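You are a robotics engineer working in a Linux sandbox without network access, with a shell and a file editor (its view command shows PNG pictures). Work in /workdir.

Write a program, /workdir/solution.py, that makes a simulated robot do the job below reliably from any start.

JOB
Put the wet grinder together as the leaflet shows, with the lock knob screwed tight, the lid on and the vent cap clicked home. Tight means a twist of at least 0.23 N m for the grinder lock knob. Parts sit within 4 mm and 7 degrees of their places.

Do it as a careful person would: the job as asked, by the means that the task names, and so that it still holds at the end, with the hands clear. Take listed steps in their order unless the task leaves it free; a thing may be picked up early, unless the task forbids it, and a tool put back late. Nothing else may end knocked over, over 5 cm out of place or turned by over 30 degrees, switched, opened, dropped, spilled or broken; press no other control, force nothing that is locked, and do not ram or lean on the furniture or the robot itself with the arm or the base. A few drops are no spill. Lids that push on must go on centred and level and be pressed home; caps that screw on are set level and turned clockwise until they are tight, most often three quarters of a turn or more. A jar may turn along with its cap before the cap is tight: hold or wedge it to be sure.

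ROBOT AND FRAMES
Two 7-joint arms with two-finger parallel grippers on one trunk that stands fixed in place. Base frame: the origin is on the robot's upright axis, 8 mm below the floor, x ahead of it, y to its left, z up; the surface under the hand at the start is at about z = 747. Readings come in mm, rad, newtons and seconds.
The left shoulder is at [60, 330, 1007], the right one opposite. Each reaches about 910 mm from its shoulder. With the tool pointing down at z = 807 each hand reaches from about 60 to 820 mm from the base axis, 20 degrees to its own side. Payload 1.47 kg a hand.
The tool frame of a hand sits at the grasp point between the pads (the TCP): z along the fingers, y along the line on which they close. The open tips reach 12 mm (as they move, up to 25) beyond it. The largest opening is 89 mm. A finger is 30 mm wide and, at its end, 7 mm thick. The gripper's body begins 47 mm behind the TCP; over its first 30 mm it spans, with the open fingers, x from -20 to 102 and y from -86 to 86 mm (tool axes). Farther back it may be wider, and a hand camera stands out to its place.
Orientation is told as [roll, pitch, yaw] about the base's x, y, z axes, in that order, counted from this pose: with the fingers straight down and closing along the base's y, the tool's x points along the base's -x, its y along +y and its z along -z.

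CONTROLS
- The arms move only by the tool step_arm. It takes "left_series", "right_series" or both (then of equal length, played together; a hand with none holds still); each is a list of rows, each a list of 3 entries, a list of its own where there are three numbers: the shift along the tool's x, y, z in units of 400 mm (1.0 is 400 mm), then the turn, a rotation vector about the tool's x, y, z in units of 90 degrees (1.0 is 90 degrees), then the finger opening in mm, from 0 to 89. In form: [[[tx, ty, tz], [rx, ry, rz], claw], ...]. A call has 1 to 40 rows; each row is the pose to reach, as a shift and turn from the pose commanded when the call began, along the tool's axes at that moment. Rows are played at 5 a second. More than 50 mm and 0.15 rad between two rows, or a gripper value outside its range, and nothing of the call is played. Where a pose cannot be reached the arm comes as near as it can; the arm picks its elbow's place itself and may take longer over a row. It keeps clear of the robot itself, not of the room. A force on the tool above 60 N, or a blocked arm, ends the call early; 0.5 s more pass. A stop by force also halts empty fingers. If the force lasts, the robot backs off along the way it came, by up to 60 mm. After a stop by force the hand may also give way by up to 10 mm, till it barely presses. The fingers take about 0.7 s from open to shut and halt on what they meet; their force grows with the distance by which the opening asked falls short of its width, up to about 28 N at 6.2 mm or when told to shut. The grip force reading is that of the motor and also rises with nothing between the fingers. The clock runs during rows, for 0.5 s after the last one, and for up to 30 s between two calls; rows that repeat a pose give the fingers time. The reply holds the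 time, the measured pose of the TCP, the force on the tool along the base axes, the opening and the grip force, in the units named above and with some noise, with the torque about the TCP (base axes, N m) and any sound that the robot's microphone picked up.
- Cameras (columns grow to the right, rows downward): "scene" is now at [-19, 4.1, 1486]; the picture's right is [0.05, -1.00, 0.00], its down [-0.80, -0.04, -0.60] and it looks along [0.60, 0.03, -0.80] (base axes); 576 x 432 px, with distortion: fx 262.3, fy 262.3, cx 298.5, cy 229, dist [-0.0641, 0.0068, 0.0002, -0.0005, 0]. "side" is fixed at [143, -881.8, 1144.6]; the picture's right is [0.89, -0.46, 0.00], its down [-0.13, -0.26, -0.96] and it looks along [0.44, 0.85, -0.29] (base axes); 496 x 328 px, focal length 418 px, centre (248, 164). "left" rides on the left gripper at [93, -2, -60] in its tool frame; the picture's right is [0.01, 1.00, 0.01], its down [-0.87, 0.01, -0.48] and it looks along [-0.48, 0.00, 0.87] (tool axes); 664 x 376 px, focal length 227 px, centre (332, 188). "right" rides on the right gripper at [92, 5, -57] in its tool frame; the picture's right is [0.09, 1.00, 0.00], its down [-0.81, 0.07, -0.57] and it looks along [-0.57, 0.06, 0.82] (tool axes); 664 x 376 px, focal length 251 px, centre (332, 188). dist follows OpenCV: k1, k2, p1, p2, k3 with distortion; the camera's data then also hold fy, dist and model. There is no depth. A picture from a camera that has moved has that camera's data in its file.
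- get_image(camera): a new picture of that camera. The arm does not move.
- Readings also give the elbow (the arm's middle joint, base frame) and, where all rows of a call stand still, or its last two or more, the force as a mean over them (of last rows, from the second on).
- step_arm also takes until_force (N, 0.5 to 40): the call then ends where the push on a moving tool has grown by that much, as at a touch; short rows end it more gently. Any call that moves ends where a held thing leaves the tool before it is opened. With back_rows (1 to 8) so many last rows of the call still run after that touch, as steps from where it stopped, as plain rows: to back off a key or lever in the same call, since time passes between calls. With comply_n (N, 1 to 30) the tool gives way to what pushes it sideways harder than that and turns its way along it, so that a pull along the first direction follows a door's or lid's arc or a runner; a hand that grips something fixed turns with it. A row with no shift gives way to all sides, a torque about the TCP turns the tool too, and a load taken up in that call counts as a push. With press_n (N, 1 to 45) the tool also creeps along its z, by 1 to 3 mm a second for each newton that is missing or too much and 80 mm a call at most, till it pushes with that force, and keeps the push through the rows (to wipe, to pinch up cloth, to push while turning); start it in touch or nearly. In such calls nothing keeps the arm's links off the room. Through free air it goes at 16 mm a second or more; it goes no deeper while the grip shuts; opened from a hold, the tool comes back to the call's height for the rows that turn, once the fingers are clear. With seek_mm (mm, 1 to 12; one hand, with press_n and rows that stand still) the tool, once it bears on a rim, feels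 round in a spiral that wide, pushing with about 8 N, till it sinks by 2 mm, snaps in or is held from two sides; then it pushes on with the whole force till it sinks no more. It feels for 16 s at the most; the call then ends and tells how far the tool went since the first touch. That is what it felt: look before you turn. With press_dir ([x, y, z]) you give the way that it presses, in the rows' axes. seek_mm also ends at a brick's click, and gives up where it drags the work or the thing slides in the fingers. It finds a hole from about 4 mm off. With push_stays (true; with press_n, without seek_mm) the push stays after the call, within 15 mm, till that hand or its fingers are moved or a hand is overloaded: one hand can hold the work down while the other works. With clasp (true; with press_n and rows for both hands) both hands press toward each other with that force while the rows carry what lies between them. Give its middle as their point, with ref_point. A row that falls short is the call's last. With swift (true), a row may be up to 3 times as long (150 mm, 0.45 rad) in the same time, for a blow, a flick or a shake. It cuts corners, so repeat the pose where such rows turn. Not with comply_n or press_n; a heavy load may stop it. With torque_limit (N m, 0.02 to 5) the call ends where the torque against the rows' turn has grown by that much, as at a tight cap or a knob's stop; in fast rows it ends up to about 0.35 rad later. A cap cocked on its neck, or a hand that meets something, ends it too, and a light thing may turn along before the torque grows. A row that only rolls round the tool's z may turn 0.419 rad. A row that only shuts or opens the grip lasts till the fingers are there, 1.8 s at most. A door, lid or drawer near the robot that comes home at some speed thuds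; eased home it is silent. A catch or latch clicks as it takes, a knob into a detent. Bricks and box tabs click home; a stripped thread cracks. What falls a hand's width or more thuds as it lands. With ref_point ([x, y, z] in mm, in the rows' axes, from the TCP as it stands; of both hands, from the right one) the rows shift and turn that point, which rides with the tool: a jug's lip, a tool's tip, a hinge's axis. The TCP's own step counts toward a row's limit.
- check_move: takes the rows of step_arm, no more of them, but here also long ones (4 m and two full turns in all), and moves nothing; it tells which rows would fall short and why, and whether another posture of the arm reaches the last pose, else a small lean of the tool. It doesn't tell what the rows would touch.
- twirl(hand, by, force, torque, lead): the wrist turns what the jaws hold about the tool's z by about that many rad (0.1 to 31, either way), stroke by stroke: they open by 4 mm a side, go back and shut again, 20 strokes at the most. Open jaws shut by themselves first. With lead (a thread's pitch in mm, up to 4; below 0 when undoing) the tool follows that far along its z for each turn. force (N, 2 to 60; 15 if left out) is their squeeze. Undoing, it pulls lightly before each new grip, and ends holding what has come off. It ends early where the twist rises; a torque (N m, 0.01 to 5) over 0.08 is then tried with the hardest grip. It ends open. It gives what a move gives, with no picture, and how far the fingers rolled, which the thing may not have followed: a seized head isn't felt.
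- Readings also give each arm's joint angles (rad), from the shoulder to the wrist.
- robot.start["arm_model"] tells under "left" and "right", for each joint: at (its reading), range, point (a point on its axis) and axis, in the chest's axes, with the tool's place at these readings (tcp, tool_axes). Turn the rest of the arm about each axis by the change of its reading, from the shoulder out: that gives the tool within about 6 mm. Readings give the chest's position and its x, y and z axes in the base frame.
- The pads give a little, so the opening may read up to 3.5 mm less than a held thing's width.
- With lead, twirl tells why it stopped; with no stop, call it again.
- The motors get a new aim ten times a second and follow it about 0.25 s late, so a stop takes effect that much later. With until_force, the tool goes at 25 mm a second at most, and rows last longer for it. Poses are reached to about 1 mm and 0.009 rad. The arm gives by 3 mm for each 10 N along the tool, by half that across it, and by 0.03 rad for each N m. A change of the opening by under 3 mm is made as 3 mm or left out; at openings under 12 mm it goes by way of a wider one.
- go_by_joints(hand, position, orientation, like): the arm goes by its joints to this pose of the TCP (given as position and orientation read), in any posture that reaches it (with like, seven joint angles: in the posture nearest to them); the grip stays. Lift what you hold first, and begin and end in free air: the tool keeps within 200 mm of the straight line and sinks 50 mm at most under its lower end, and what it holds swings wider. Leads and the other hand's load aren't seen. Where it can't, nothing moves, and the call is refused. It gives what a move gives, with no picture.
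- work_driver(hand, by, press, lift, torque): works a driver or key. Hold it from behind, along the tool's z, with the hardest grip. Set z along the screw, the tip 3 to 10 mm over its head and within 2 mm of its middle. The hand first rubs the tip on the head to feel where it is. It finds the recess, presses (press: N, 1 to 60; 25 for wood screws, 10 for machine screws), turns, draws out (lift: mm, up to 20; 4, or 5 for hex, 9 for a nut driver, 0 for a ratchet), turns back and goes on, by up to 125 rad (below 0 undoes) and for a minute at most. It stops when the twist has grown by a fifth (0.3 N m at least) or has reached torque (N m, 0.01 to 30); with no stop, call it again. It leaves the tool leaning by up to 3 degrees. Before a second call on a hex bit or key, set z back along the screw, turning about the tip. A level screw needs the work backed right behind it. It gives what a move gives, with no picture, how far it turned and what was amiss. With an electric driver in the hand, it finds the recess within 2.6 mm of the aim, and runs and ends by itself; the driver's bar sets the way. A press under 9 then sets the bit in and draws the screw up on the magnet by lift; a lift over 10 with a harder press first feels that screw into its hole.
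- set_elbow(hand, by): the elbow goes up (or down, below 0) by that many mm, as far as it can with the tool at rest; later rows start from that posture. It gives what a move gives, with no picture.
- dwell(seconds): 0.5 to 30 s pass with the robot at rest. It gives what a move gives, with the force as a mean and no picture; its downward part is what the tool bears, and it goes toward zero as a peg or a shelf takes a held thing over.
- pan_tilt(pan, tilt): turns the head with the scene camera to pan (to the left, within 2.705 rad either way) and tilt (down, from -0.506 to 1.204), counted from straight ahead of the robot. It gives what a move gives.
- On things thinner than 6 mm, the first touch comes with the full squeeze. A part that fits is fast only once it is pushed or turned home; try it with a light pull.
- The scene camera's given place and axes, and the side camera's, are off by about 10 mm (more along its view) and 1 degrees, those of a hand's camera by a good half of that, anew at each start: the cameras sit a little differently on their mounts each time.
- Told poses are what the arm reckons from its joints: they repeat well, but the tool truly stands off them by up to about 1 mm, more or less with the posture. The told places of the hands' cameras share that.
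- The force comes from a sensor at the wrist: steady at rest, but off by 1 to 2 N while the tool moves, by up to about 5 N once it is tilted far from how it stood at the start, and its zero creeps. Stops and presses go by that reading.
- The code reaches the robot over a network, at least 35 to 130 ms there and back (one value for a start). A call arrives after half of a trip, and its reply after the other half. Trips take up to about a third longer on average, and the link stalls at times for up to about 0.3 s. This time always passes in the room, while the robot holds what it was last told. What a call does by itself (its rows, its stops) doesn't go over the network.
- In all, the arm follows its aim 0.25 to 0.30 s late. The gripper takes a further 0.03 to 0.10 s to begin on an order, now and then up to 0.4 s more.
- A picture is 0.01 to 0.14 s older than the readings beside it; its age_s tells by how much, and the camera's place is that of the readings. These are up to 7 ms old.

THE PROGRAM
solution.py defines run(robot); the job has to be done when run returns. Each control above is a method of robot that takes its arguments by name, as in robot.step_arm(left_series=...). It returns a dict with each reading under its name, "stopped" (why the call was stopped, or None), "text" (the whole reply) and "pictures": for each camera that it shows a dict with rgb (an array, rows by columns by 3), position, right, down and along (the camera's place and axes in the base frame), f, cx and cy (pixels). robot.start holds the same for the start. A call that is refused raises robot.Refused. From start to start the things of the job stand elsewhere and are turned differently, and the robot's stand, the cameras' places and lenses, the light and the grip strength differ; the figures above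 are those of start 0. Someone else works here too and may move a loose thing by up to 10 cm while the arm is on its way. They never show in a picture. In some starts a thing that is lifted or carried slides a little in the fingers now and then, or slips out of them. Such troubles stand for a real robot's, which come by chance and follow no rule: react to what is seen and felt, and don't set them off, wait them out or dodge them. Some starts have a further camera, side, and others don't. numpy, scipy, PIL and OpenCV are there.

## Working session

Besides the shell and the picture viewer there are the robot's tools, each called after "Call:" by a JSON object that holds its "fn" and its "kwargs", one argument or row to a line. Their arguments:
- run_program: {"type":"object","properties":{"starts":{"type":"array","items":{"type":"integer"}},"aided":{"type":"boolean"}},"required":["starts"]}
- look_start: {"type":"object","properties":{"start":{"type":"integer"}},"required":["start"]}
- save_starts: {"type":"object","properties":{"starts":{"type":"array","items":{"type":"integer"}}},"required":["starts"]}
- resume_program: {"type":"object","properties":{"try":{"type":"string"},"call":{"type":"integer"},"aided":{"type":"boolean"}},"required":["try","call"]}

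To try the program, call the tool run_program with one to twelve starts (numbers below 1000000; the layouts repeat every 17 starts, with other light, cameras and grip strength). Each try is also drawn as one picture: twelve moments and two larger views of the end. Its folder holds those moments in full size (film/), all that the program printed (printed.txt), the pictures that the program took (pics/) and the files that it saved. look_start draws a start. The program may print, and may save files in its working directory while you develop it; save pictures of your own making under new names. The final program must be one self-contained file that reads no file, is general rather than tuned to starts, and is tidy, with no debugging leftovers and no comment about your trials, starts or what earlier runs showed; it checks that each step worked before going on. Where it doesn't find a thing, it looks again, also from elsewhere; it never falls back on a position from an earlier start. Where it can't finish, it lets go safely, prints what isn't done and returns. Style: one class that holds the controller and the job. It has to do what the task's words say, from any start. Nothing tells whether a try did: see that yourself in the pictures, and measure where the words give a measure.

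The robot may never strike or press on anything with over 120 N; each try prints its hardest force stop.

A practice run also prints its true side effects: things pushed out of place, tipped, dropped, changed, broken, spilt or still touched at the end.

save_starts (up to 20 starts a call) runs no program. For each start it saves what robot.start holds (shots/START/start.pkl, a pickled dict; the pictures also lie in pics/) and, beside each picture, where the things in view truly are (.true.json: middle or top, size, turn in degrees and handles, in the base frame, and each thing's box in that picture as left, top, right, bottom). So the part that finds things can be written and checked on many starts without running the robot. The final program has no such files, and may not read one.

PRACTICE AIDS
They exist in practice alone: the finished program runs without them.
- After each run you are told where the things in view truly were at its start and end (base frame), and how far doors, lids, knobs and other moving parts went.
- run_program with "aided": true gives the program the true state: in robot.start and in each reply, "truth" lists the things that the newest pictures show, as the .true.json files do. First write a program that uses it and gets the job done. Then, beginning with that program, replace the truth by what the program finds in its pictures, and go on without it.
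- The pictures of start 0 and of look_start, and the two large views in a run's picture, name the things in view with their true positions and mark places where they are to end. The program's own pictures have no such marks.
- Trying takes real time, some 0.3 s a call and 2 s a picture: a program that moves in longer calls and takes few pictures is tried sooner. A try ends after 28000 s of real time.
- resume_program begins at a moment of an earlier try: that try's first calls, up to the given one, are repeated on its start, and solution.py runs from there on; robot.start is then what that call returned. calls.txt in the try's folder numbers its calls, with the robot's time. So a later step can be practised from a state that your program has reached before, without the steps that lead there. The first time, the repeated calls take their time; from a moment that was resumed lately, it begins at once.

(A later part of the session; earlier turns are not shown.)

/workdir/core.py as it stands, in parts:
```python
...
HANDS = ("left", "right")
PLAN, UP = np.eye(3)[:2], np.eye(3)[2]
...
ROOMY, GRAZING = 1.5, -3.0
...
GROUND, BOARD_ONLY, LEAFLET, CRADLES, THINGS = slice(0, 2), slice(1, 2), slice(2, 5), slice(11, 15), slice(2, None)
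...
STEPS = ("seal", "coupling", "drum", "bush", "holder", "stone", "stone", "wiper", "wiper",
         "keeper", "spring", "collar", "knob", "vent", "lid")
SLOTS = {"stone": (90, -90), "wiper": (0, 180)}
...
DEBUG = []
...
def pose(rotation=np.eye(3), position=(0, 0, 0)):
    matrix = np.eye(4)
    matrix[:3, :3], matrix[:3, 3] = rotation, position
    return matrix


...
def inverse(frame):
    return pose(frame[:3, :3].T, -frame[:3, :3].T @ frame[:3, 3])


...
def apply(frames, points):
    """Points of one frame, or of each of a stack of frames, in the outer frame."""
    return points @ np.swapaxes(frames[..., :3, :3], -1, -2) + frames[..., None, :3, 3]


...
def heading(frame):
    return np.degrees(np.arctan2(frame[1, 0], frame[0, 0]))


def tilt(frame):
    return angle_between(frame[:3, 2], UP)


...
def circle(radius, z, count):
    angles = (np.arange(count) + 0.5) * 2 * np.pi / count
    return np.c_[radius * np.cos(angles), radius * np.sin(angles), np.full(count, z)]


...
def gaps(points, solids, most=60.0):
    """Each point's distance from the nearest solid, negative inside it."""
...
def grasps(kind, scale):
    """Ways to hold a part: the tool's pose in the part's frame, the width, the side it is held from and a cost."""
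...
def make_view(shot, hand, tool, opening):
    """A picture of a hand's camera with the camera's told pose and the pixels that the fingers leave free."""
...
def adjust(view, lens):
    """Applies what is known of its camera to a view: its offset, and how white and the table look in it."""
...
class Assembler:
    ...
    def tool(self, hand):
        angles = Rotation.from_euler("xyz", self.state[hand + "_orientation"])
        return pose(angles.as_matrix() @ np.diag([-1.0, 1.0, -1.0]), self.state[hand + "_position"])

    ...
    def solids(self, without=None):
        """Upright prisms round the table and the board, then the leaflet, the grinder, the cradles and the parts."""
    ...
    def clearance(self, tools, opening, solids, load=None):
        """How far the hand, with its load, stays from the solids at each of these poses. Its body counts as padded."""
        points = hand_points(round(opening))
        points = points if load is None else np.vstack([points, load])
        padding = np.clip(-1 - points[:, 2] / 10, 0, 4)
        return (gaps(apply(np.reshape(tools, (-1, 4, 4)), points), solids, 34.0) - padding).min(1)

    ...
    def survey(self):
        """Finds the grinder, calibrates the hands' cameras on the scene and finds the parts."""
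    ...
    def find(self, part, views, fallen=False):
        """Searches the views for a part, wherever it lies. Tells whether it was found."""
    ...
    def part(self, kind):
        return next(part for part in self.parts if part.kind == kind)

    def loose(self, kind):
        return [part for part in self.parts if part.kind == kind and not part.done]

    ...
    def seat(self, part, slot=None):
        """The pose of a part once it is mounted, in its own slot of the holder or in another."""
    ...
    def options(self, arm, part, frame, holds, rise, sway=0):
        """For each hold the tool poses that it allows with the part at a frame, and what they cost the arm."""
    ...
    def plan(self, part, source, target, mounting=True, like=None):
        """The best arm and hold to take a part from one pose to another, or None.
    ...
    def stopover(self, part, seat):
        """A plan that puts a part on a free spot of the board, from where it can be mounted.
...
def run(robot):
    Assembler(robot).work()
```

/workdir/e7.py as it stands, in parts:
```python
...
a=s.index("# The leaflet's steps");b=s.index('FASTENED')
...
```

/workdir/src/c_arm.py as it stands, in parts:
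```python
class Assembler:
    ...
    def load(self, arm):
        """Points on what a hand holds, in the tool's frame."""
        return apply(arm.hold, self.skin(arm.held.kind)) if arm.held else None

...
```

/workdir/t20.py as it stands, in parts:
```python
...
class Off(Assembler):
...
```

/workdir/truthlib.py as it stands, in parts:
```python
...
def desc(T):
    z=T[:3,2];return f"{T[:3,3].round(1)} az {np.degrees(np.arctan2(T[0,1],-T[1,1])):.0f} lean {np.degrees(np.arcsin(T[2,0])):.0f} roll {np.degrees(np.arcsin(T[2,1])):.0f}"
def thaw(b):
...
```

View /workdir/runs/033_start100/film.png

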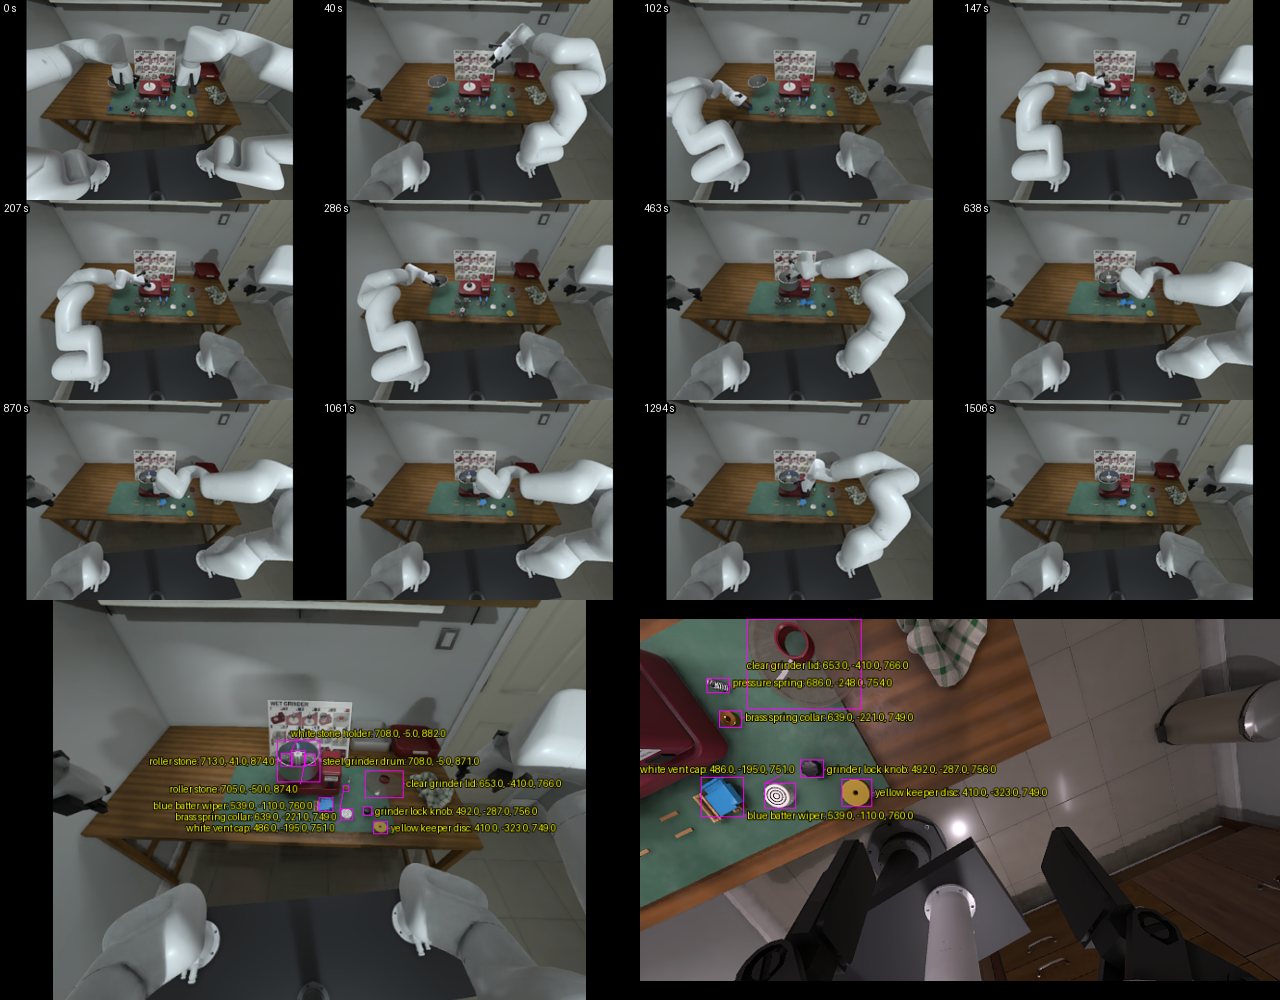

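```bash
cd /workdir && ls runs/033_start100/pics/*.png | sed 's/.*\///;s/.png//' | tr '\n' ' '; echo; cat runs/033_start100/pics/001_left.json 2>/dev/null | head -c 900; echo; cat t30.py; sed -n 1,200p dev.py
```

```text
000_left 000_right 000_scene 000_side 006_left 010_left 015_left 018_left 022_left 025_left 030_right 034_right 039_right 042_right 046_right 049_right 056_left 060_left 069_left 111_left 114_left 143_left 149_left 152_left 162_left 179_left 185_left 188_left 199_left 217_left 222_left 226_left 235_left 253_left 258_right 261_right 271_right 292_right 298_right 301_right 310_right 336_left 339_left 349_left 370_right 374_right 377_right 381_right 385_right 388_right 391_right 396_right 399_right 409_right 412_right 415_right 419_right 422_right 425_right 430_right 433_right 442_right 473_right 477_right 481_right 484_right 487_right 490_right 494_right 497_right 500_right 503_right 506_right 519_right 522_right 525_right 529_right 532_right 535_right 538_right 541_right 544_right 557_right 560_right 563_right 567_right 570_right 573_right 576_right 579_right 582_right 595_right 598_right 601_right 604_right 608_right 611_right 614_right 617_right 620_right 633_right 636_right 639_right 

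from t20 import *
import core
def load(run,n):
    A=Off(R);A.base,A.scale,A.parts,A.arms=thaw(open(f'runs/{run}/state{n}.pkl','rb').read());return A
if __name__=='__main__':
    import os
    print(sorted(int(f[5:-4]) for f in os.listdir('runs/026_start1') if f.startswith('state')))
    A=load('026_start1',131)
    S=A.solids(without=A.part('seal'))
    for az,p in((27,(739,-25,849)),(27,(739,-25,841)),(34,(740.8,-25.9,841.3)),(37,(740.8,-25.9,841.3)),(37,(740.8,-25.9,830)),(31,(741.1,-25.2,838.6)),(27,(739,-25,828))):
        T=shift(*p)@attitude(az,60);P=apply(T,hand_points(35));g=gaps(P,S);k=g.argmin()
        print(az,p,g.min().round(1),hand_points(35)[k],apply(inverse(A.base),P[k][None])/A.scale)
import pickle,time,os
from truthlib import *
def vec(M): return np.r_[M[:3,3],Rotation.from_matrix(M[:3,:3]).as_rotvec(degrees=True)]
import re
START=int((re.findall(r'start(\d+)',os.getcwd()) or [-1])[0])
OPT=eval(open('/workdir/opts.txt').read())
class Logged(Assembler):
    def __init__(s,robot):
        super().__init__(robot); s.log=open('log.txt','w',buffering=1); s.n=0; s.shotfile=open('shots.pkl','wb'); s.nshot=0; s.tag='survey'; s.t0=time.time()
    def read_arm(s,h):
        if 'arm_model' not in s.state: s.state['arm_model']=pickle.load(open('/workdir/shots/0/start.pkl','rb'))['arm_model']
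        return super().read_arm(h)
    def call(s,control,**a):
        t=time.time()
        try: r=super().call(control,**a);s.tc=getattr(s,'tc',0)+time.time()-t
        except Setback as e:
            print('REFUSED',e,a,file=s.log);s.n+=1;raise
        s.n+=1
        if control=='get_image':
            h=a['camera'];c=dict(r['pictures'][h]); c['tag']=s.tag; c['cam']=h
            c['state']={k:v for k,v in s.state.items() if k not in('pictures','text','truth','arm_model')}; c['truth']=r.get('truth'); c['belief']=s.belief()
            pickle.dump(c,s.shotfile); s.shotfile.flush(); s.nshot+=1
        elif control!='dwell':
            h=a.get('hand') or ('left' if 'left_series' in a else 'right')
            extra={k:v for k,v in r.items() if not k.startswith(('left_','right_','chest','head','text','truth','pictures','stopped','time')) and 'joints allow' not in k and (k!='stops so far' or r['stopped'])}
            print(s.n,r.get('time_s'),control[:5],h[0],desc(s.tool(h)),'F',r[h+'_ft_force'],r[h+'_torque'],'o',r[h+'_opening'],r[h+'_gripper_force'],{k:v for k,v in a.items() if k in('until_force','press_n','torque_limit','seek_mm')} or '',(r['stopped'] or '')[:90],extra or '',file=s.log)
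        return r
    most=OPT.get('most',3)
    def lower(s,arm,final,short):
        r=super().lower(arm,final,short);s.note(arm,arm.held,f'lowered {r} {arm.aim[2,3]-final[2,3]:.1f}/{short} {arm.name[0]} {desc(final).split("]")[1]}');return r
    def screw(s,arm):
        if OPT.get('noscrew'):
            KINDS['knob'].blur=13;return
        super().screw(arm)
    def lift(s,arm):
        p=arm.held
        if p.kind in OPT.get('drop',()) and not getattr(p,'dropped',0):
            p.dropped=1;s.nudge(arm,14*UP,speed=35);s.nudge(arm,(8+(START*7+s.n)%25)*UP,speed=100);arm.held=None;p.pose=s.tool(arm.name)@arm.hold
            s.glide(arm,shift(z=30)@arm.aim,speed=60,claw=arm.width+5);s.fails-=1
            raise Setback('dev drop '+p.kind)
        super().lift(arm)
    def stopover(s,part,seat):
        if OPT.pop('drag',0):
            s.drag(part);raise Setback('dev drag')
        r=super().stopover(part,seat);print('##',s.n,'STOPOVER',part.kind,round(r.hold.width),desc(r.take.tool),'onward',bool(r.onward),file=s.log);return r
    def belief(s): return pickle.dumps((s.base,s.scale,s.parts,s.arms))
    def true(s,kind,P):
        T=[t for t in s.state.get('truth') or [] if NAMES.get(t['name'])==kind]
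        return min(T,key=lambda t:np.linalg.norm(t['centre']-P[:3,3])) if T else None
    def local(s,p): return (apply(inverse(s.base),np.array([p],float))[0]/s.scale).round(1)
    def note(s,arm,part,tag):
        P=s.tool(arm.name)@arm.hold if arm.held else part.pose;t=s.true(part.kind,P)
        print('##',s.n,part.kind,tag,s.local(P[:3,3]),*(('err',(P[:3,3]-t['centre']).round(1),'tilt',t['tilt'],'yaw',t['yaw']) if t else ()),file=s.log)
    def trace(s,what,kind,score=0,P=None,Q=None):
        if P is None:
            print('##',s.n,what,kind,file=s.log);s.save();s.fails+=what=='SETBACK'
            if s.fails>=s.most: raise Setback('DEV STOP')
            return
        t=s.true(kind,P)
        print('##',s.n,f'p{s.nshot-1}',what,kind,round(score,2),s.local(P[:3,3]),'t',round(angle_between(P[:3,2],UP),1),*(('moved',(P-Q)[:3,3].round(1)) if Q is not None and what!='base' else ()),*(('err',(P[:3,3]-t['centre']).round(1),'tilt',t['tilt']) if t else ()),*(('yaw',round(heading(P),1),t['yaw']) if t and kind in('holder','stone','wiper') else ()),*(('dyaw',round(heading(P@inverse(Q)),1)) if what=='base' else ()),file=s.log)
    def save(s): open(f'state{s.n}.pkl','wb').write(s.belief())
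    def find(s,part,views,fallen=False):
        DEBUG.clear();r=super().find(part,views,fallen);L=sorted(DEBUG,key=lambda d:-d[1]**1.5*d[2])
        if r: s.trace('find w%.2f next%s'%(L[0][1],[(round(float(d[1]),2),round(float(d[2]),2)) for d in L if distance(d[3],part.pose)>20][:1]),part.kind,L[0][2],part.pose)
        else: print('##',s.n,'NOT FOUND',part.kind,[(round(d[1],2),round(d[2],2)) for d in L[:2]],file=s.log)
        return r
    def mount(s,kind):
        s.tag=kind;s.fails=0;s.save();print('==',s.n,kind,'sim',s.state['time_s'],'real',round(time.time()-s.t0),'calls',round(getattr(s,'tc',0)),file=s.log)
        super().mount(kind)
    def resume(s,run,n):
        import core
        s.base,s.scale,s.parts,s.arms=thaw(open(f'/workdir/runs/{run}/state{n}.pkl','rb').read());s.n=n
        s.survey=lambda:None
        core.STEPS=core.STEPS[sum(p.done for p in s.parts):]
        return s
```

Call:
{"fn": "save_starts", "kwargs": {
  "starts": [100]
}}

```text
shots/100: start.pkl, pics/000_scene.true.json, pics/000_right.true.json, pics/000_left.true.json, pics/000_side.true.json
```

```bash
cd /workdir && cat runs/033_start100/pics/006_left.json; echo; cat t20.py; cat mont.py | head -30; python - <<'E'
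import cv2,json,numpy as np
names='370 374 377 381 385 388 391 396 399 409 412 415 419 422 425 473 477 481'.split()
tiles=[]
for n in names:
    im=cv2.imread(f'/workdir/runs/033_start100/pics/{n}_right.png');j=json.load(open(f'/workdir/runs/033_start100/pics/{n}_right.json'))
    R=np.array([j['right'],j['down'],j['along']]);l=R@(np.array([539,-115,762])-j['position']);u=j['f']*l[:2]/l[2]+(j['cx'],j['cy'])
    k=210/(j['f']*150/l[2]);M=np.array([[k,0,105-k*u[0]],[0,k,105-k*u[1]]])
    t=cv2.warpAffine(im,M,(210,210),flags=cv2.INTER_CUBIC);cv2.putText(t,n,(2,14),0,0.5,(0,255,255));tiles.append(t)
cv2.imwrite('/workdir/v/a.png',np.vstack([np.hstack(tiles[i:i+6]) for i in range(0,18,6)]))
E
```

```text
{"position": [452.1, 195.4, 1194.8], "right": [-0.2704, -0.9625, -0.0234], "down": [-0.9236, 0.2661, -0.2763], "along": [0.2722, -0.0531, -0.9608], "f": 209.5, "cx": 332.0, "cy": 188.0, "age_s": 0.027}
# offline: in-hand fits on saved shots.  usage: t20.py kind-regex runs...
import sys,re,glob,pickle
from truthlib import *
class R: start=pickle.load(open('shots/0/start.pkl','rb'))
def shots(run):
    f=open(f'runs/{run}/shots.pkl','rb');i=0
    while True:
        try: c=pickle.load(f)
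        except Exception: return
        c['i']=i;i+=1;yield c
class Off(Assembler):
    def trace(s,what,kind,score=0,P=None,Q=None): s.last=(score,P,Q)
    def note(s,*a): pass
def setup(c):
    A=Off(R);A.base,A.scale,A.parts,A.arms=thaw(c['belief']);A.state.update(c['state']);arm=A.arms[c['cam']]
    return A,arm,adjust(make_view(c,arm.name,A.tool(arm.name),float(A.reading(arm,'opening'))),arm.lens)
def true(c,kind,P):
    T=[t for t in c['truth'] or [] if NAMES.get(t['name'])==kind]
    return min(T,key=lambda t:np.linalg.norm(t['centre']-P[:3,3])) if T else None
def runs(pats): return [d.split('/')[1] for p in pats for d in sorted(glob.glob(f'runs/{p}*'))]
if __name__=='__main__':
  for run in runs(sys.argv[2:]):
    for c in shots(run):
        if 'belief' not in c or not re.search(sys.argv[1],c['tag']) or not pickle.loads(c['belief'])[3][c['cam']].held: continue
        A,arm,v=setup(c);B=v.tool@arm.hold;A.sight_held(arm,v);P=v.tool@arm.hold;t=true(c,arm.held.kind,P)
        ax=turn("z", heading(v.tool @ turn("z", 90)) - 90)[:3,:3]
        if t: print(run,c['i'],arm.held.kind,round(A.last[0],2),'before',((B[:3,3]-t['centre'])@ax).round(1),'after',((P[:3,3]-t['centre'])@ax).round(1),'tilt',round(angle_between(P[:3,2],UP),1),t['tilt'])
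import sys,cv2,numpy as np,glob,os
def mont(ims,cols,out,labels=None):
    h=max(i.shape[0] for i in ims);w=max(i.shape[1] for i in ims)
    rows=(len(ims)+cols-1)//cols
    M=np.zeros((rows*h,cols*w,3),np.uint8)
    for k,i in enumerate(ims):
        r,c=divmod(k,cols);M[r*h:r*h+i.shape[0],c*w:c*w+i.shape[1]]=i if i.ndim==3 else i[...,None]
        if labels: cv2.putText(M,str(labels[k]),(c*w+3,r*h+14),0,.5,(0,255,255),1)
    cv2.imwrite(out,M)
if __name__=='__main__':
    # out cols scale crop(x0,y0,x1,y1 or -) files
    out,cols,sc,crop=sys.argv[1:5];fs=sys.argv[5:]
    ims=[]
    for f in fs:
        i=cv2.imread(f)
        if crop!='-':
            a,b,c,d=map(int,crop.split(','));i=i[b:d,a:c]
        ims.append(cv2.resize(i,None,fx=float(sc),fy=float(sc),interpolation=cv2.INTER_CUBIC if float(sc)>=1 else cv2.INTER_AREA))
    mont(ims,int(cols),out,[os.path.basename(f)[:-4] for f in fs])
```

View /workdir/v/a.png

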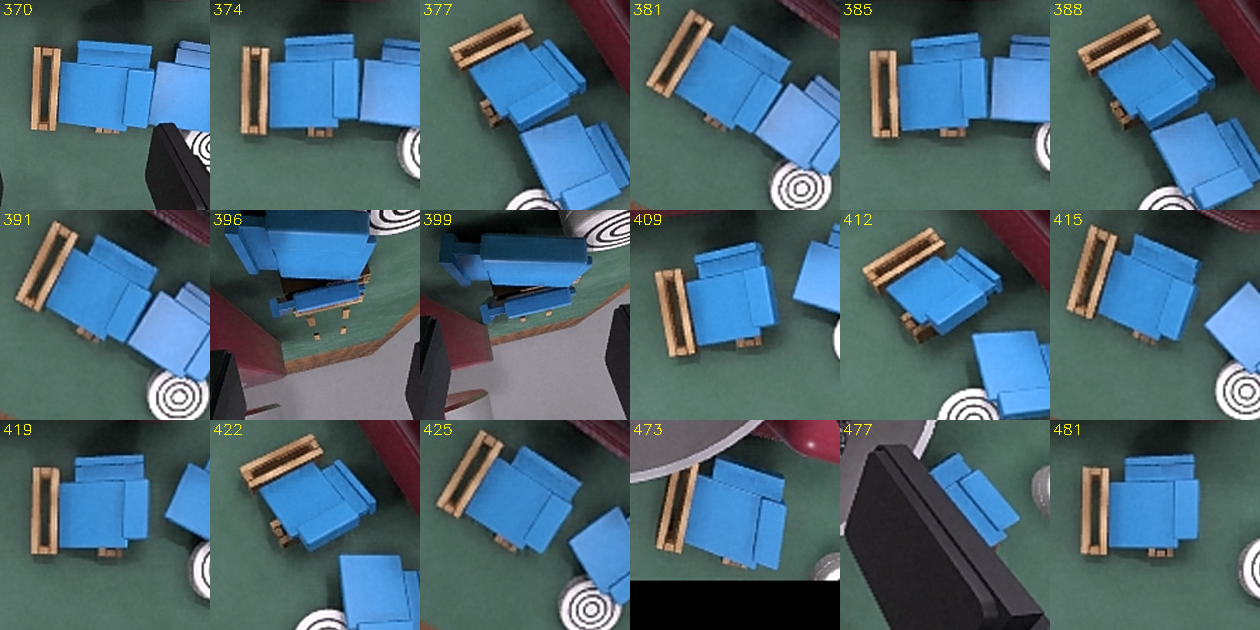

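```bash
cd /workdir && cat > rp.py <<'E'
# offline rebuild of the belief from an unaided run's pictures
import json,glob,cv2,os
from t20 import *
import core
def rebuild(run):
    start=int(run.split('start')[1]);S=pickle.load(open(f'shots/{start}/start.pkl','rb'))
    class Rb: pass
    Rb.start=S;A=Off(Rb)
    inv={h:inverse(make_view(S['pictures'][h],h,A.tool(h),89).camera)@A.tool(h) for h in HANDS}
    def view(n,opening=89):
        f=glob.glob(f'runs/{run}/pics/{int(n):03d}_*.png')[0];h=f.split('_')[-1][:-4];c=json.load(open(f[:-3]+'json'));c['rgb']=cv2.imread(f)[...,::-1]
        v=make_view(c,h,None,opening);v.tool=v.camera@inv[h];return adjust(v,A.arms[h].lens)
    cache=f'runs/{run}/survey.pkl'
    if os.path.exists(cache): A.base,A.scale,A.parts,A.arms=thaw(open(cache,'rb').read());return A,view
    nums=iter(sorted(int(os.path.basename(f)[:3]) for f in glob.glob(f'runs/{run}/pics/*.png') if '000_' not in f))
    A.picture=lambda arm:view(next(nums));A.swing=A.travel=lambda *a:None;A.viewpoint=lambda *a:None
    A.survey();open(cache,'wb').write(pickle.dumps((A.base,A.scale,A.parts,A.arms)))
    del A.picture,A.swing,A.travel,A.viewpoint
    return A,view
def advance(A,n):
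    for kind in STEPS[:n]:
        p=A.loose(kind)[-1]
        if kind in SLOTS: p.slot=[s for s in SLOTS[kind] if s not in [q.slot for q in A.parts if q.kind==kind and q.done]][0]
        p.pose,p.done=A.seat(p),True
E
cat > t52.py <<'E'
from rp import *
A,view=rebuild('033_start100');advance(A,8)
w=[p for p in A.parts if p.kind=='wiper' and p.done][0]
if w.pose[0,3]<700: w.slot=180-w.slot;w.pose=A.seat(w)
p=A.loose('wiper')[0];p.slot=180-w.slot
print(A.scale,desc(A.base),desc(w.pose))
for ns in((481,484,487),(494,497,500),(519,522,525)):
    core.DEBUG.clear();A.find(p,[view(n) for n in ns],True)
    for d in sorted(core.DEBUG,key=lambda d:-d[2])[:3]: print(round(d[2],2),d[3][:3,3].round(1),round(tilt(d[3])),round(heading(d[3])),d[3][:3,2].round(2))
    for A.margin in(ROOMY,GRAZING):
        pl=A.plan(p,p.pose,A.seat(p));print('direct',pl and pl.cost)
        try: pl=A.stopover(p,A.seat(p));print('stop',pl.cost,pl.hold.width)
        except Setback as e: print(e)
pickle.dump((A.base,A.scale,A.parts,A.arms),open('runs/033_start100/state1.pkl','wb'))
holds=grasps('wiper',A.scale)
for arm in A.arms.values():
  for h,o in zip(holds,A.options(arm,p,p.pose,holds,50)):
    if np.isfinite(o.costs[0]):
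        T=o.tools[0];op=h.width+8
        g=[A.clearance(T,op,[s])[0] for s in o.solids[THINGS]]
        if h.width>20: print(arm.name[0],round(h.width),h.side,desc(T),'room',round(min(g),1),np.argmin(g)+2,'ground',A.clearance(T,h.width,o.solids[GROUND]).round(1),A.clearance(T,op,o.solids[GROUND]).round(1))
E
python t52.py
```

```text
1.0091630977594337 [708.3  -4.8 744.6] az 173 lean 0 roll 0 [756.7 -10.9 878.4] az -7 lean 0 roll 0
0.42 [ 539.8 -110.1  760.8] 77 -6 [-0.09 -0.97  0.22]
0.42 [ 539.8 -110.1  760.7] 77 -6 [-0.09 -0.97  0.22]
0.35 [ 540.3 -110.3  757.7] 82 -6 [-0.1  -0.99  0.13]
direct None
there is no hold on the wiper
direct None
there is no hold on the wiper
0.42 [ 539.7 -110.1  761. ] 77 -6 [-0.1  -0.97  0.22]
0.42 [ 539.8 -110.1  760.9] 77 -6 [-0.1  -0.97  0.23]
0.41 [ 540.  -110.2  759.7] 78 -7 [-0.11 -0.97  0.21]
direct None
there is no hold on the wiper
direct None
there is no hold on the wiper
0.42 [ 539.9 -110.6  759.8] 81 -7 [-0.11 -0.98  0.15]
0.42 [ 539.9 -110.6  759.9] 81 -7 [-0.11 -0.98  0.15]
0.42 [ 539.9 -110.6  759.8] 82 -7 [-0.11 -0.98  0.14]
direct None
there is no hold on the wiper
direct None
there is no hold on the wiper
l 55 -90 [ 539.6 -141.1  783.2] az -97 lean 9 roll 1 room -13.0 7 ground [14.3] [15.8]
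l 63 None [ 536.6 -107.6  776.9] az -6 lean -1 roll 9 room -31.1 6 ground [6.4] [7.8]
l 63 None [ 535.9 -107.1  780.1] az -6 lean 14 roll 9 room -10.8 6 ground [6.9] [8.2]
l 63 None [ 534.6 -106.7  781.7] az -6 lean 29 roll 9 room -5.2 12 ground [6.8] [7.9]
l 63 None [ 536.6 -107.6  776.9] az 174 lean 1 roll -9 room -5.3 12 ground [6.4] [7.8]
l 63 None [ 537.4 -107.3  780.1] az 174 lean 16 roll -9 room -10.4 7 ground [6.5] [7.8]
r 55 -90 [ 539.3 -143.8  782.3] az -97 lean -65 roll 1 room 0.5 26 ground [-40.] [-40.]
r 55 -90 [ 539.4 -143.   786. ] az -97 lean -49 roll 1 room -7.3 26 ground [-4.2] [-4.2]
r 55 -90 [ 539.9 -139.1  787.2] az -97 lean -36 roll 1 room -12.8 7 ground [15.6] [16.8]
r 55 -90 [ 540.2 -136.5  787.3] az -97 lean -26 roll 1 room -13.1 7 ground [15.9] [17.3]
r 55 -90 [ 539.6 -141.1  783.2] az -97 lean 9 roll 1 room -13.0 7 ground [14.3] [15.8]
r 63 None [ 536.6 -107.6  776.9] az -6 lean -1 roll 9 room -31.1 6 ground [6.4] [7.8]
r 63 None [ 535.9 -107.1  780.1] az -6 lean 14 roll 9 room -10.8 6 ground [6.9] [8.2]
r 63 None [ 534.6 -106.7  781.7] az -6 lean 29 roll 9 room -5.2 12 ground [6.8] [7.9]
r 63 None [ 536.6 -107.6  776.9] az 174 lean 1 roll -9 room -5.3 12 ground [6.4] [7.8]
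r 63 None [ 537.4 -107.3  780.1] az 174 lean 16 roll -9 room -10.4 7 ground [6.5] [7.8]
```

```bash
cd /workdir && cat > t53.py <<'E'
from t30 import *
A=load('033_start100',1);part=A.loose('wiper')[0];self=A
skin, things = apply(part.pose, self.skin(part.kind)), self.solids(without=part)[THINGS]
ways = circle(40, 0, 18)
room = gaps(skin + np.linspace(ways / 3, ways, 3)[:, :, None], things)
print(np.c_[ways[:,:2],gaps(part.pose[:3, 3] + ways + 60 * UP, things, 120.0),5 * room.min(2).clip(max=3).mean(0)].round())
E
python t53.py; sed -n 455,480p runs/033_start100/calls.txt; grep -h -B7 -A1 dragged runs/03*/log.txt | cut -c1-190 | head -50;  python - <<'E'
import cv2,json,numpy as np
names='500 519 557 595 633 639'.split()
tiles=[]
for n in names:
    im=cv2.imread(f'/workdir/runs/033_start100/pics/{n}_right.png');j=json.load(open(f'/workdir/runs/033_start100/pics/{n}_right.json'))
    R=np.array([j['right'],j['down'],j['along']]);l=R@(np.array([539,-115,762])-j['position']);u=j['f']*l[:2]/l[2]+(j['cx'],j['cy'])
    k=210/(j['f']*150/l[2]);M=np.array([[k,0,105-k*u[0]],[0,k,105-k*u[1]]])
    t=cv2.warpAffine(im,M,(210,210),flags=cv2.INTER_CUBIC);cv2.putText(t,n,(2,14),0,0.5,(0,255,255));tiles.append(t)
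cv2.imwrite('/workdir/v/a.png',np.hstack(tiles))
E
```

```text
[[ 39.   7.  32. -31.]
 [ 35.  20.  36. -28.]
 [ 26.  31.  44. -33.]
 [ 14.  38.  55. -25.]
 [  0.  40.  62. -24.]
 [-14.  38.  62. -32.]
 [-26.  31.  62. -32.]
 [-35.  20.  63. -28.]
 [-39.   7.  62. -15.]
 [-39.  -7.  62. -22.]
 [-35. -20.  63. -28.]
 [-26. -31.  65. -28.]
 [-14. -38.  67. -31.]
 [ -0. -40.  59. -30.]
 [ 14. -38.  47. -33.]
 [ 26. -31.  38. -25.]
 [ 35. -20.  32. -27.]
 [ 39.  -7.  30. -31.]]
455 965.7 s dwell
456 965.8 s get_image
457 998.3 s go_by_joints
458 1000.1 s step_arm
459 1003.9 s step_arm
460 1008.2 s step_arm
461 1009.1 s step_arm
462 1010.5 s step_arm
463 1011.7 s step_arm
464 1012.9 s step_arm
465 1016.7 s go_by_joints
466 1018.5 s step_arm
467 1019.5 s dwell
468 1019.6 s get_image
469 1023.8 s go_by_joints
470 1024.8 s dwell
471 1024.9 s get_image
472 1028.0 s go_by_joints
473 1029.0 s dwell
474 1029.1 s get_image
475 1061.0 s go_by_joints
476 1062.1 s dwell
477 1062.2 s get_image
478 1066.3 s go_by_joints
479 1067.4 s dwell
480 1067.5 s get_image
## 732 p33 find w0.41 next[(0.41, 0.09)] wiper 0.09 [ 40.1 120.8  26.3] t 38.1 err [  17.1  126.4 -112.3] tilt 2 yaw 77.6 -12.0
733 1234.2 go_by r [ 328.9 -500.1 1090. ] az -30 lean 20 roll -0 F [0.3, -0.2, -0.9] [0.03, 0.04, -0.01] o 88.8 0.0   
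734 1237.0 go_by l [672.6  -7.3 931.1] az -90 lean 40 roll 0 F [-0.8, -1.3, 0.9] [0.26, -0.08, 0.07] o 60.0 0.0   
735 1238.9 step_ l [673.8  -6.7 931.8] az -90 lean 40 roll 0 F [-0.8, -0.9, 0.1] [0.14, -0.09, 0.06] o 0.0 21.9   
736 1242.7 step_ l [673.3  -6.5 852.4] az -90 lean 40 roll 0 F [-0.9, -1.1, 0.5] [0.2, -0.09, 0.07] o 0.0 22.4 {'until_force': 3}  
737 1245.9 step_ l [673.3  -6.3 832.6] az -90 lean 40 roll 0 F [-0.6, -1.1, 0.2] [0.17, -0.07, 0.05] o 0.0 22.4 {'until_force': 2.5}  
738 1249.2 step_ l [686.8  31.8 808.2] az -90 lean 40 roll 0 F [-1.0, -1.3, 0.0] [0.18, -0.1, 0.09] o 0.0 22.2 {'press_n': 3.5}  
## 738 wiper dragged [14. 38.  0.] [ 40.1 120.8  26.3] err [  17.1  126.4 -112.3] tilt 2 yaw -12.0
739 1250.6 step_ l [686.7  31.2 838.6] az -90 lean 40 roll 0 F [-0.6, -1.3, 0.1] [0.18, -0.06, 0.05] o 0.0 21.9   
--
## 906 p148 find w0.14 next[(0.14, 0.08)] lid 0.12 [ 235.5 -599.1   83.3] t 90.6 err [ 221.6 -286.    61.7] tilt 0
907 1503.6 step_ r [ 783.6 -635.3 1047.4] az -23 lean 42 roll -0 F [-0.3, -0.1, 0.6] [0.03, 0.01, -0.01] o 88.9 0.1   
908 1505.2 go_by r [ 885.2 -510.3 1002.2] az 1 lean 23 roll 45 F [-0.3, 0.1, 0.4] [0.02, -0.02, 0.01] o 88.9 0.1   
909 1507.0 step_ r [ 885.3 -511.7 1002.3] az 1 lean 23 roll 45 F [-0.5, 0.1, 0.9] [0.07, 0.0, 0.02] o 0.0 22.4   
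910 1510.2 step_ r [ 885.  -511.5  937.8] az 1 lean 23 roll 45 F [-1.0, 0.2, 0.3] [0.0, -0.08, 0.04] o 0.0 22.2 {'until_force': 3}  
911 1513.3 step_ r [ 885.3 -511.9  917.4] az 1 lean 23 roll 45 F [-0.2, 0.3, 0.9] [0.04, 0.04, -0.03] o 0.0 23.0 {'until_force': 2.5}  
912 1515.5 step_ r [ 906.  -507.7  910.6] az 1 lean 23 roll 45 F [-0.4, 0.2, 0.7] [0.04, 0.02, -0.02] o 0.0 22.5 {'press_n': 3.5}  {'right hand out of reach, approached as far as the arm can
## 912 lid dragged [39.  7.  0.] [ 235.5 -599.1   83.3] err [ 221.6 -286.    61.7] tilt 0 yaw 108.0
913 1517.0 step_ r [ 905.5 -507.6  940.2] az 1 lean 23 roll 45 F [-0.3, 0.0, 0.7] [0.05, 0.01, 0.0] o 0.0 22.4   
--
## 854 p141 base base 0.46 [0.3 0.3 0. ] t 0.0 dyaw 0.0
## 854 p141 find w0.24 next[(0.25, 0.1)] knob 0.16 [ 304.4 -475.6    4.8] t 88.6 err [660.8 -43.1 744.5] tilt 180
855 1483.5 go_by r [ 920.5 -359.8  856.2] az -14 lean 52 roll 30 F [-1.1, -0.1, 1.8] [0.13, 0.15, 0.08] o 88.8 0.2   
856 1484.7 step_ r [ 921.8 -359.2  819. ] az -14 lean 53 roll 28 F [-0.8, -0.2, 11.2] [1.02, 0.49, 0.07] o 88.8 0.0   
857 1486.5 step_ r [ 920.1 -360.   811.6] az -14 lean 52 roll 29 F [-2.5, -0.6, 4.9] [0.26, 0.2, 0.17] o 0.0 22.8   
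858 1487.6 step_ r [ 920.6 -359.5  811.4] az -14 lean 52 roll 29 F [-1.4, 0.1, 3.2] [0.13, 0.16, 0.08] o 0.0 22.5 {'until_force': 3} stopped in row 3 (right hand): the force on the tool chan
859 1489.6 step_ r [ 938.7 -356.3  811.2] az -14 lean 52 roll 30 F [-2.0, -0.2, 2.9] [0.19, 0.16, 0.13] o 0.0 22.5 {'press_n': 3.5}  {'right hand out of reach, approached as far as the arm c
## 859 knob dragged [39.  7.  0.] [ 304.4 -475.6    4.8] err [660.8 -43.1 744.5] tilt 180 yaw -1.0
860 1491.0 step_ r [ 939.5 -356.4  841.1] az -14 lean 52 roll 30 F [-1.5, 0.1, 1.8] [0.12, 0.11, 0.09] o 0.0 22.0   
--
## 911 p155 find w0.19 next[(0.22, 0.1)] knob 0.15 [-341.7  496.9    3.3] t 92.7 err [-39.7 884.8 743. ] tilt 180
912 1592.0 go_by r [ 330.  -500.1 1090.1] az -30 lean 20 roll -0 F [-1.0, -0.4, 0.4] [0.09, -0.13, 0.04] o 88.8 0.0   
913 1594.1 go_by l [286.6 546.1 797.2] az 2 lean -40 roll -1 F [1.0, -1.2, 0.2] [0.15, 0.06, -0.11] o 88.8 0.1   
914 1595.9 step_ l [286.2 546.1 796.8] az 2 lean -40 roll -1 F [0.9, -1.0, 0.1] [0.12, 0.06, -0.08] o 0.0 22.8   
915 1597.3 step_ l [286.3 545.9 779.6] az 2 lean -40 roll -1 F [1.0, -1.0, 0.4] [0.13, 0.03, -0.08] o 0.0 22.7 {'until_force': 3}  
916 1600.4 step_ l [286.4 545.8 762.9] az 2 lean -40 roll -1 F [0.9, -1.0, 0.6] [0.11, 0.04, -0.07] o 0.0 22.9 {'until_force': 2.5} stopped in row 13 (left hand): the force on the tool chang
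917 1603.9 step_ l [324.2 553.1 763.2] az 2 lean -40 roll -1 F [-1.7, -1.3, 4.2] [0.11, 0.16, -0.1] o 0.0 23.2 {'press_n': 3.5}  
## 917 knob dragged [39.  7.  0.] [-341.7  496.9    3.3] err [-39.7 884.8 743. ] tilt 180 yaw -1.0
918 1605.3 step_ l [325.3 552.9 792.8] az 2 lean -40 roll -1 F [1.0, -1.0, 0.0] [0.12, 0.07, -0.09] o 0.0 23.2   
--
## 589 p96 find w0.61 next[(0.61, 0.17)] wiper 0.38 [-129.7  -62.1   11.4] t 78.7 err [ 7.9 16.2 -5.3] tilt 104 yaw 67.8 158.0
590 1086.3 go_by r [490.2 -55.2 972.1] az -0 lean 40 roll 0 F [-0.8, 0.1, 0.3] [0.02, -0.07, 0.03] o 88.5 0.2   
591 1087.5 step_ r [489.3 -54.2 882.6] az -0 lean 40 roll 0 F [-0.8, 0.3, 0.2] [0.0, -0.08, 0.01] o 88.5 0.1   
592 1089.3 step_ r [489.4 -54.5 883.2] az -0 lean 40 roll 0 F [-1.0, 0.1, 0.3] [0.01, -0.1, 0.03] o 0.0 23.0   
593 1092.9 step_ r [490.2 -54.4 808.8] az -0 lean 40 roll 0 F [-0.9, 0.1, 0.6] [0.01, -0.05, 0.03] o 0.0 22.9 {'until_force': 3}  
594 1096.1 step_ r [489.7 -54.8 788.4] az -0 lean 40 roll 0 F [-0.7, 0.3, 0.8] [0.0, -0.05, 0.02] o 0.0 22.6 {'until_force': 2.5}  
595 1099.4 step_ r [449.7 -47.3 781.6] az -0 lean 40 roll 0 F [-0.8, 0.1, 0.3] [0.02, -0.07, 0.04] o 0.0 23.0 {'press_n': 3.5}  
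## 595 wiper dragged [-39.   7.   0.] [-129.7  -62.1   11.4] err [ 8.9 11.2 -3.3] tilt 103 yaw 162.0
596 1100.8 step_ r [450.  -48.1 811.9] az -0 lean 40 roll 0 F [-0.9, 0.0, 0.4] [0.03, -0.08, 0.03] o 0.0 21.8   
--
```

View /workdir/v/a.png

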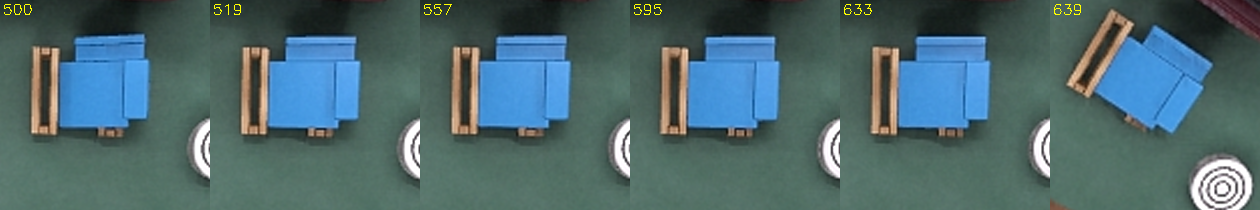

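```bash
cd /workdir && grep -h "twists\|range .* stroke" runs/028*/log.txt | sed 's/\[[^]]*\] err.*//' | cut -c1-70 | awk '/range/{printf "\n%s %s: ",$7,$8;next}{ $1="";$2="";$3="";$4="";printf "%s",$0}'; echo; f=$(ls -d runs/028*|head -1); n=$(grep -n twists $f/log.txt | tail -1 | cut -d: -f1); sed -n "$((n-12)),$((n+6))p" $f/log.txt | cut -c1-170
```

```text
stroke 45:     [0. 0.3]    [ 0. -0.23 0.38 0.33 0.26 0.26 0.27 0.36]    [ 0. -0.43 0.52 0.41 0.46 0.53]
stroke 135:     [ 0. -0.3 0.28 0.23 0.29 0.26 0.41 0.44]    [ 0. -0.2 0.52 0.73]
stroke 135:     [0. 0.34]    [0. 0.02 0.65 0.54]
stroke 45:     [0. 0.23]    [0. 0.32]    [ 0. -0.28 0.42 0.34 0.43 0.36 0.31 0.33]    [ 0. -0.35 0.49 0.43]
stroke 90:     [ 0. -0.45 0.42 0.53]
stroke 90:     [0. 0.37]    [ 0. -0.53 0.51 0.69]
stroke 135:     [ 0. -0.09 0.39 0.42 0.42 0.51 0.6 ]
stroke 90:     [ 0. -0.32 0.23 0.34 0.38 0.32 0.35 0.35]    [ 0. -0.35 0.37 0.44 0.59]
stroke 135:     [0. 0.32]    [ 0. -0.55 0.49 0.48]
stroke 90:     [0. 0.31]    [ 0. -0.33 0.4 0.47 0.22 0.38 0.35 0.46]    [ 0. -0.3 0.46 0.69]
728 1143.2 step_ r [746.5 -19.9 998.3] az 11 lean 28 roll 1 F [1.3, -0.8, -0.1] [0.06, 0.19, 0.35] o 35.2 27.4   
729 1144.4 step_ r [746.2 -19.8 998.2] az 8 lean 28 roll 1 F [1.0, -0.7, -0.1] [-0.16, 0.07, 0.44] o 35.2 28.0   
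## 729 knob twists [ 0.   -0.23  0.38  0.33  0.26  0.26  0.27  0.36] [ -0.7  -0.7 223.5] err [-0.1 -0.4  5.6] tilt 0 yaw 160.0
730 1145.4 step_ r [746.2 -19.8 998.9] az 7 lean 28 roll 0 F [0.5, -0.8, -0.2] [0.13, 0.06, 0.06] o 44.5 0.0   
731 1147.2 step_ r [748.5 -23.7 998.8] az 50 lean 28 roll 0 F [0.4, -0.6, 0.0] [0.08, 0.07, 0.05] o 44.5 0.1   
732 1148.2 step_ r [747.1 -23.2 998.2] az 49 lean 28 roll 0 F [0.7, -0.6, 0.2] [0.07, 0.12, 0.08] o 44.5 0.1   
733 1150.0 step_ r [747.9 -23.1 997.6] az 49 lean 28 roll 0 F [1.6, -1.7, 0.4] [0.05, 0.04, 0.09] o 34.8 27.8   
734 1151.0 step_ r [747.7 -23.  997.5] az 48 lean 28 roll 0 F [1.9, -0.7, 0.1] [-0.12, -0.02, -0.36] o 34.8 27.6 {'torque_limit': 0.42} stopped in row 2 (right hand): the
735 1152.2 step_ r [747.6 -22.9 997.5] az 45 lean 28 roll 0 F [1.0, -1.8, 0.8] [0.04, 0.3, 0.59] o 34.8 28.0   
736 1153.4 step_ r [747.4 -22.6 997.5] az 41 lean 28 roll 0 F [-0.3, -2.1, 0.9] [0.16, 0.17, 0.49] o 34.8 27.9   
737 1154.6 step_ r [747.2 -22.4 997.5] az 37 lean 28 roll 0 F [3.0, -0.7, 0.2] [-0.06, 0.17, 0.53] o 34.8 28.1   
738 1155.8 step_ r [747.  -22.  997.6] az 33 lean 28 roll 0 F [1.2, -1.9, -0.1] [0.28, -0.05, 0.6] o 34.8 27.9   
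## 738 knob twists [ 0.   -0.43  0.52  0.41  0.46  0.53] [ -0.7  -0.7 223.5] err [-0.1 -0.4  5.6] tilt 0 yaw 143.0
739 1157.0 step_ r [747.6 -22.9 997.4] az 45 lean 28 roll 0 F [-1.5, -0.3, 0.3] [-0.17, -0.1, -0.2] o 34.8 28.0   
740 1158.4 step_ r [747.6 -22.8 997.5] az 46 lean 28 roll 0 F [0.5, -0.3, 0.2] [0.04, 0.1, 0.06] o 43.6 0.1   
741 1159.6 step_ r [746.9 -22.1 997.8] az 28 lean 28 roll 0 F [0.3, -0.5, 0.0] [0.08, 0.06, 0.05] o 43.6 0.0   
742 1161.0 step_ r [746.7 -21.7 997.8] az 28 lean 28 roll 0 F [0.4, -0.7, 0.0] [0.11, 0.07, 0.07] o 50.8 0.1   
743 1162.5 step_ r [ 746.7  -22.  1017.8] az 28 lean 28 roll 0 F [0.6, -0.5, -0.2] [0.09, 0.09, 0.07] o 50.8 0.0 {'until_force': 6}  
744 1163.7 step_ r [ 746.7  -21.  1046.9] az 28 lean 28 roll 0 F [0.5, -0.6, -0.2] [0.1, 0.06, 0.07] o 50.8 0.0   
```

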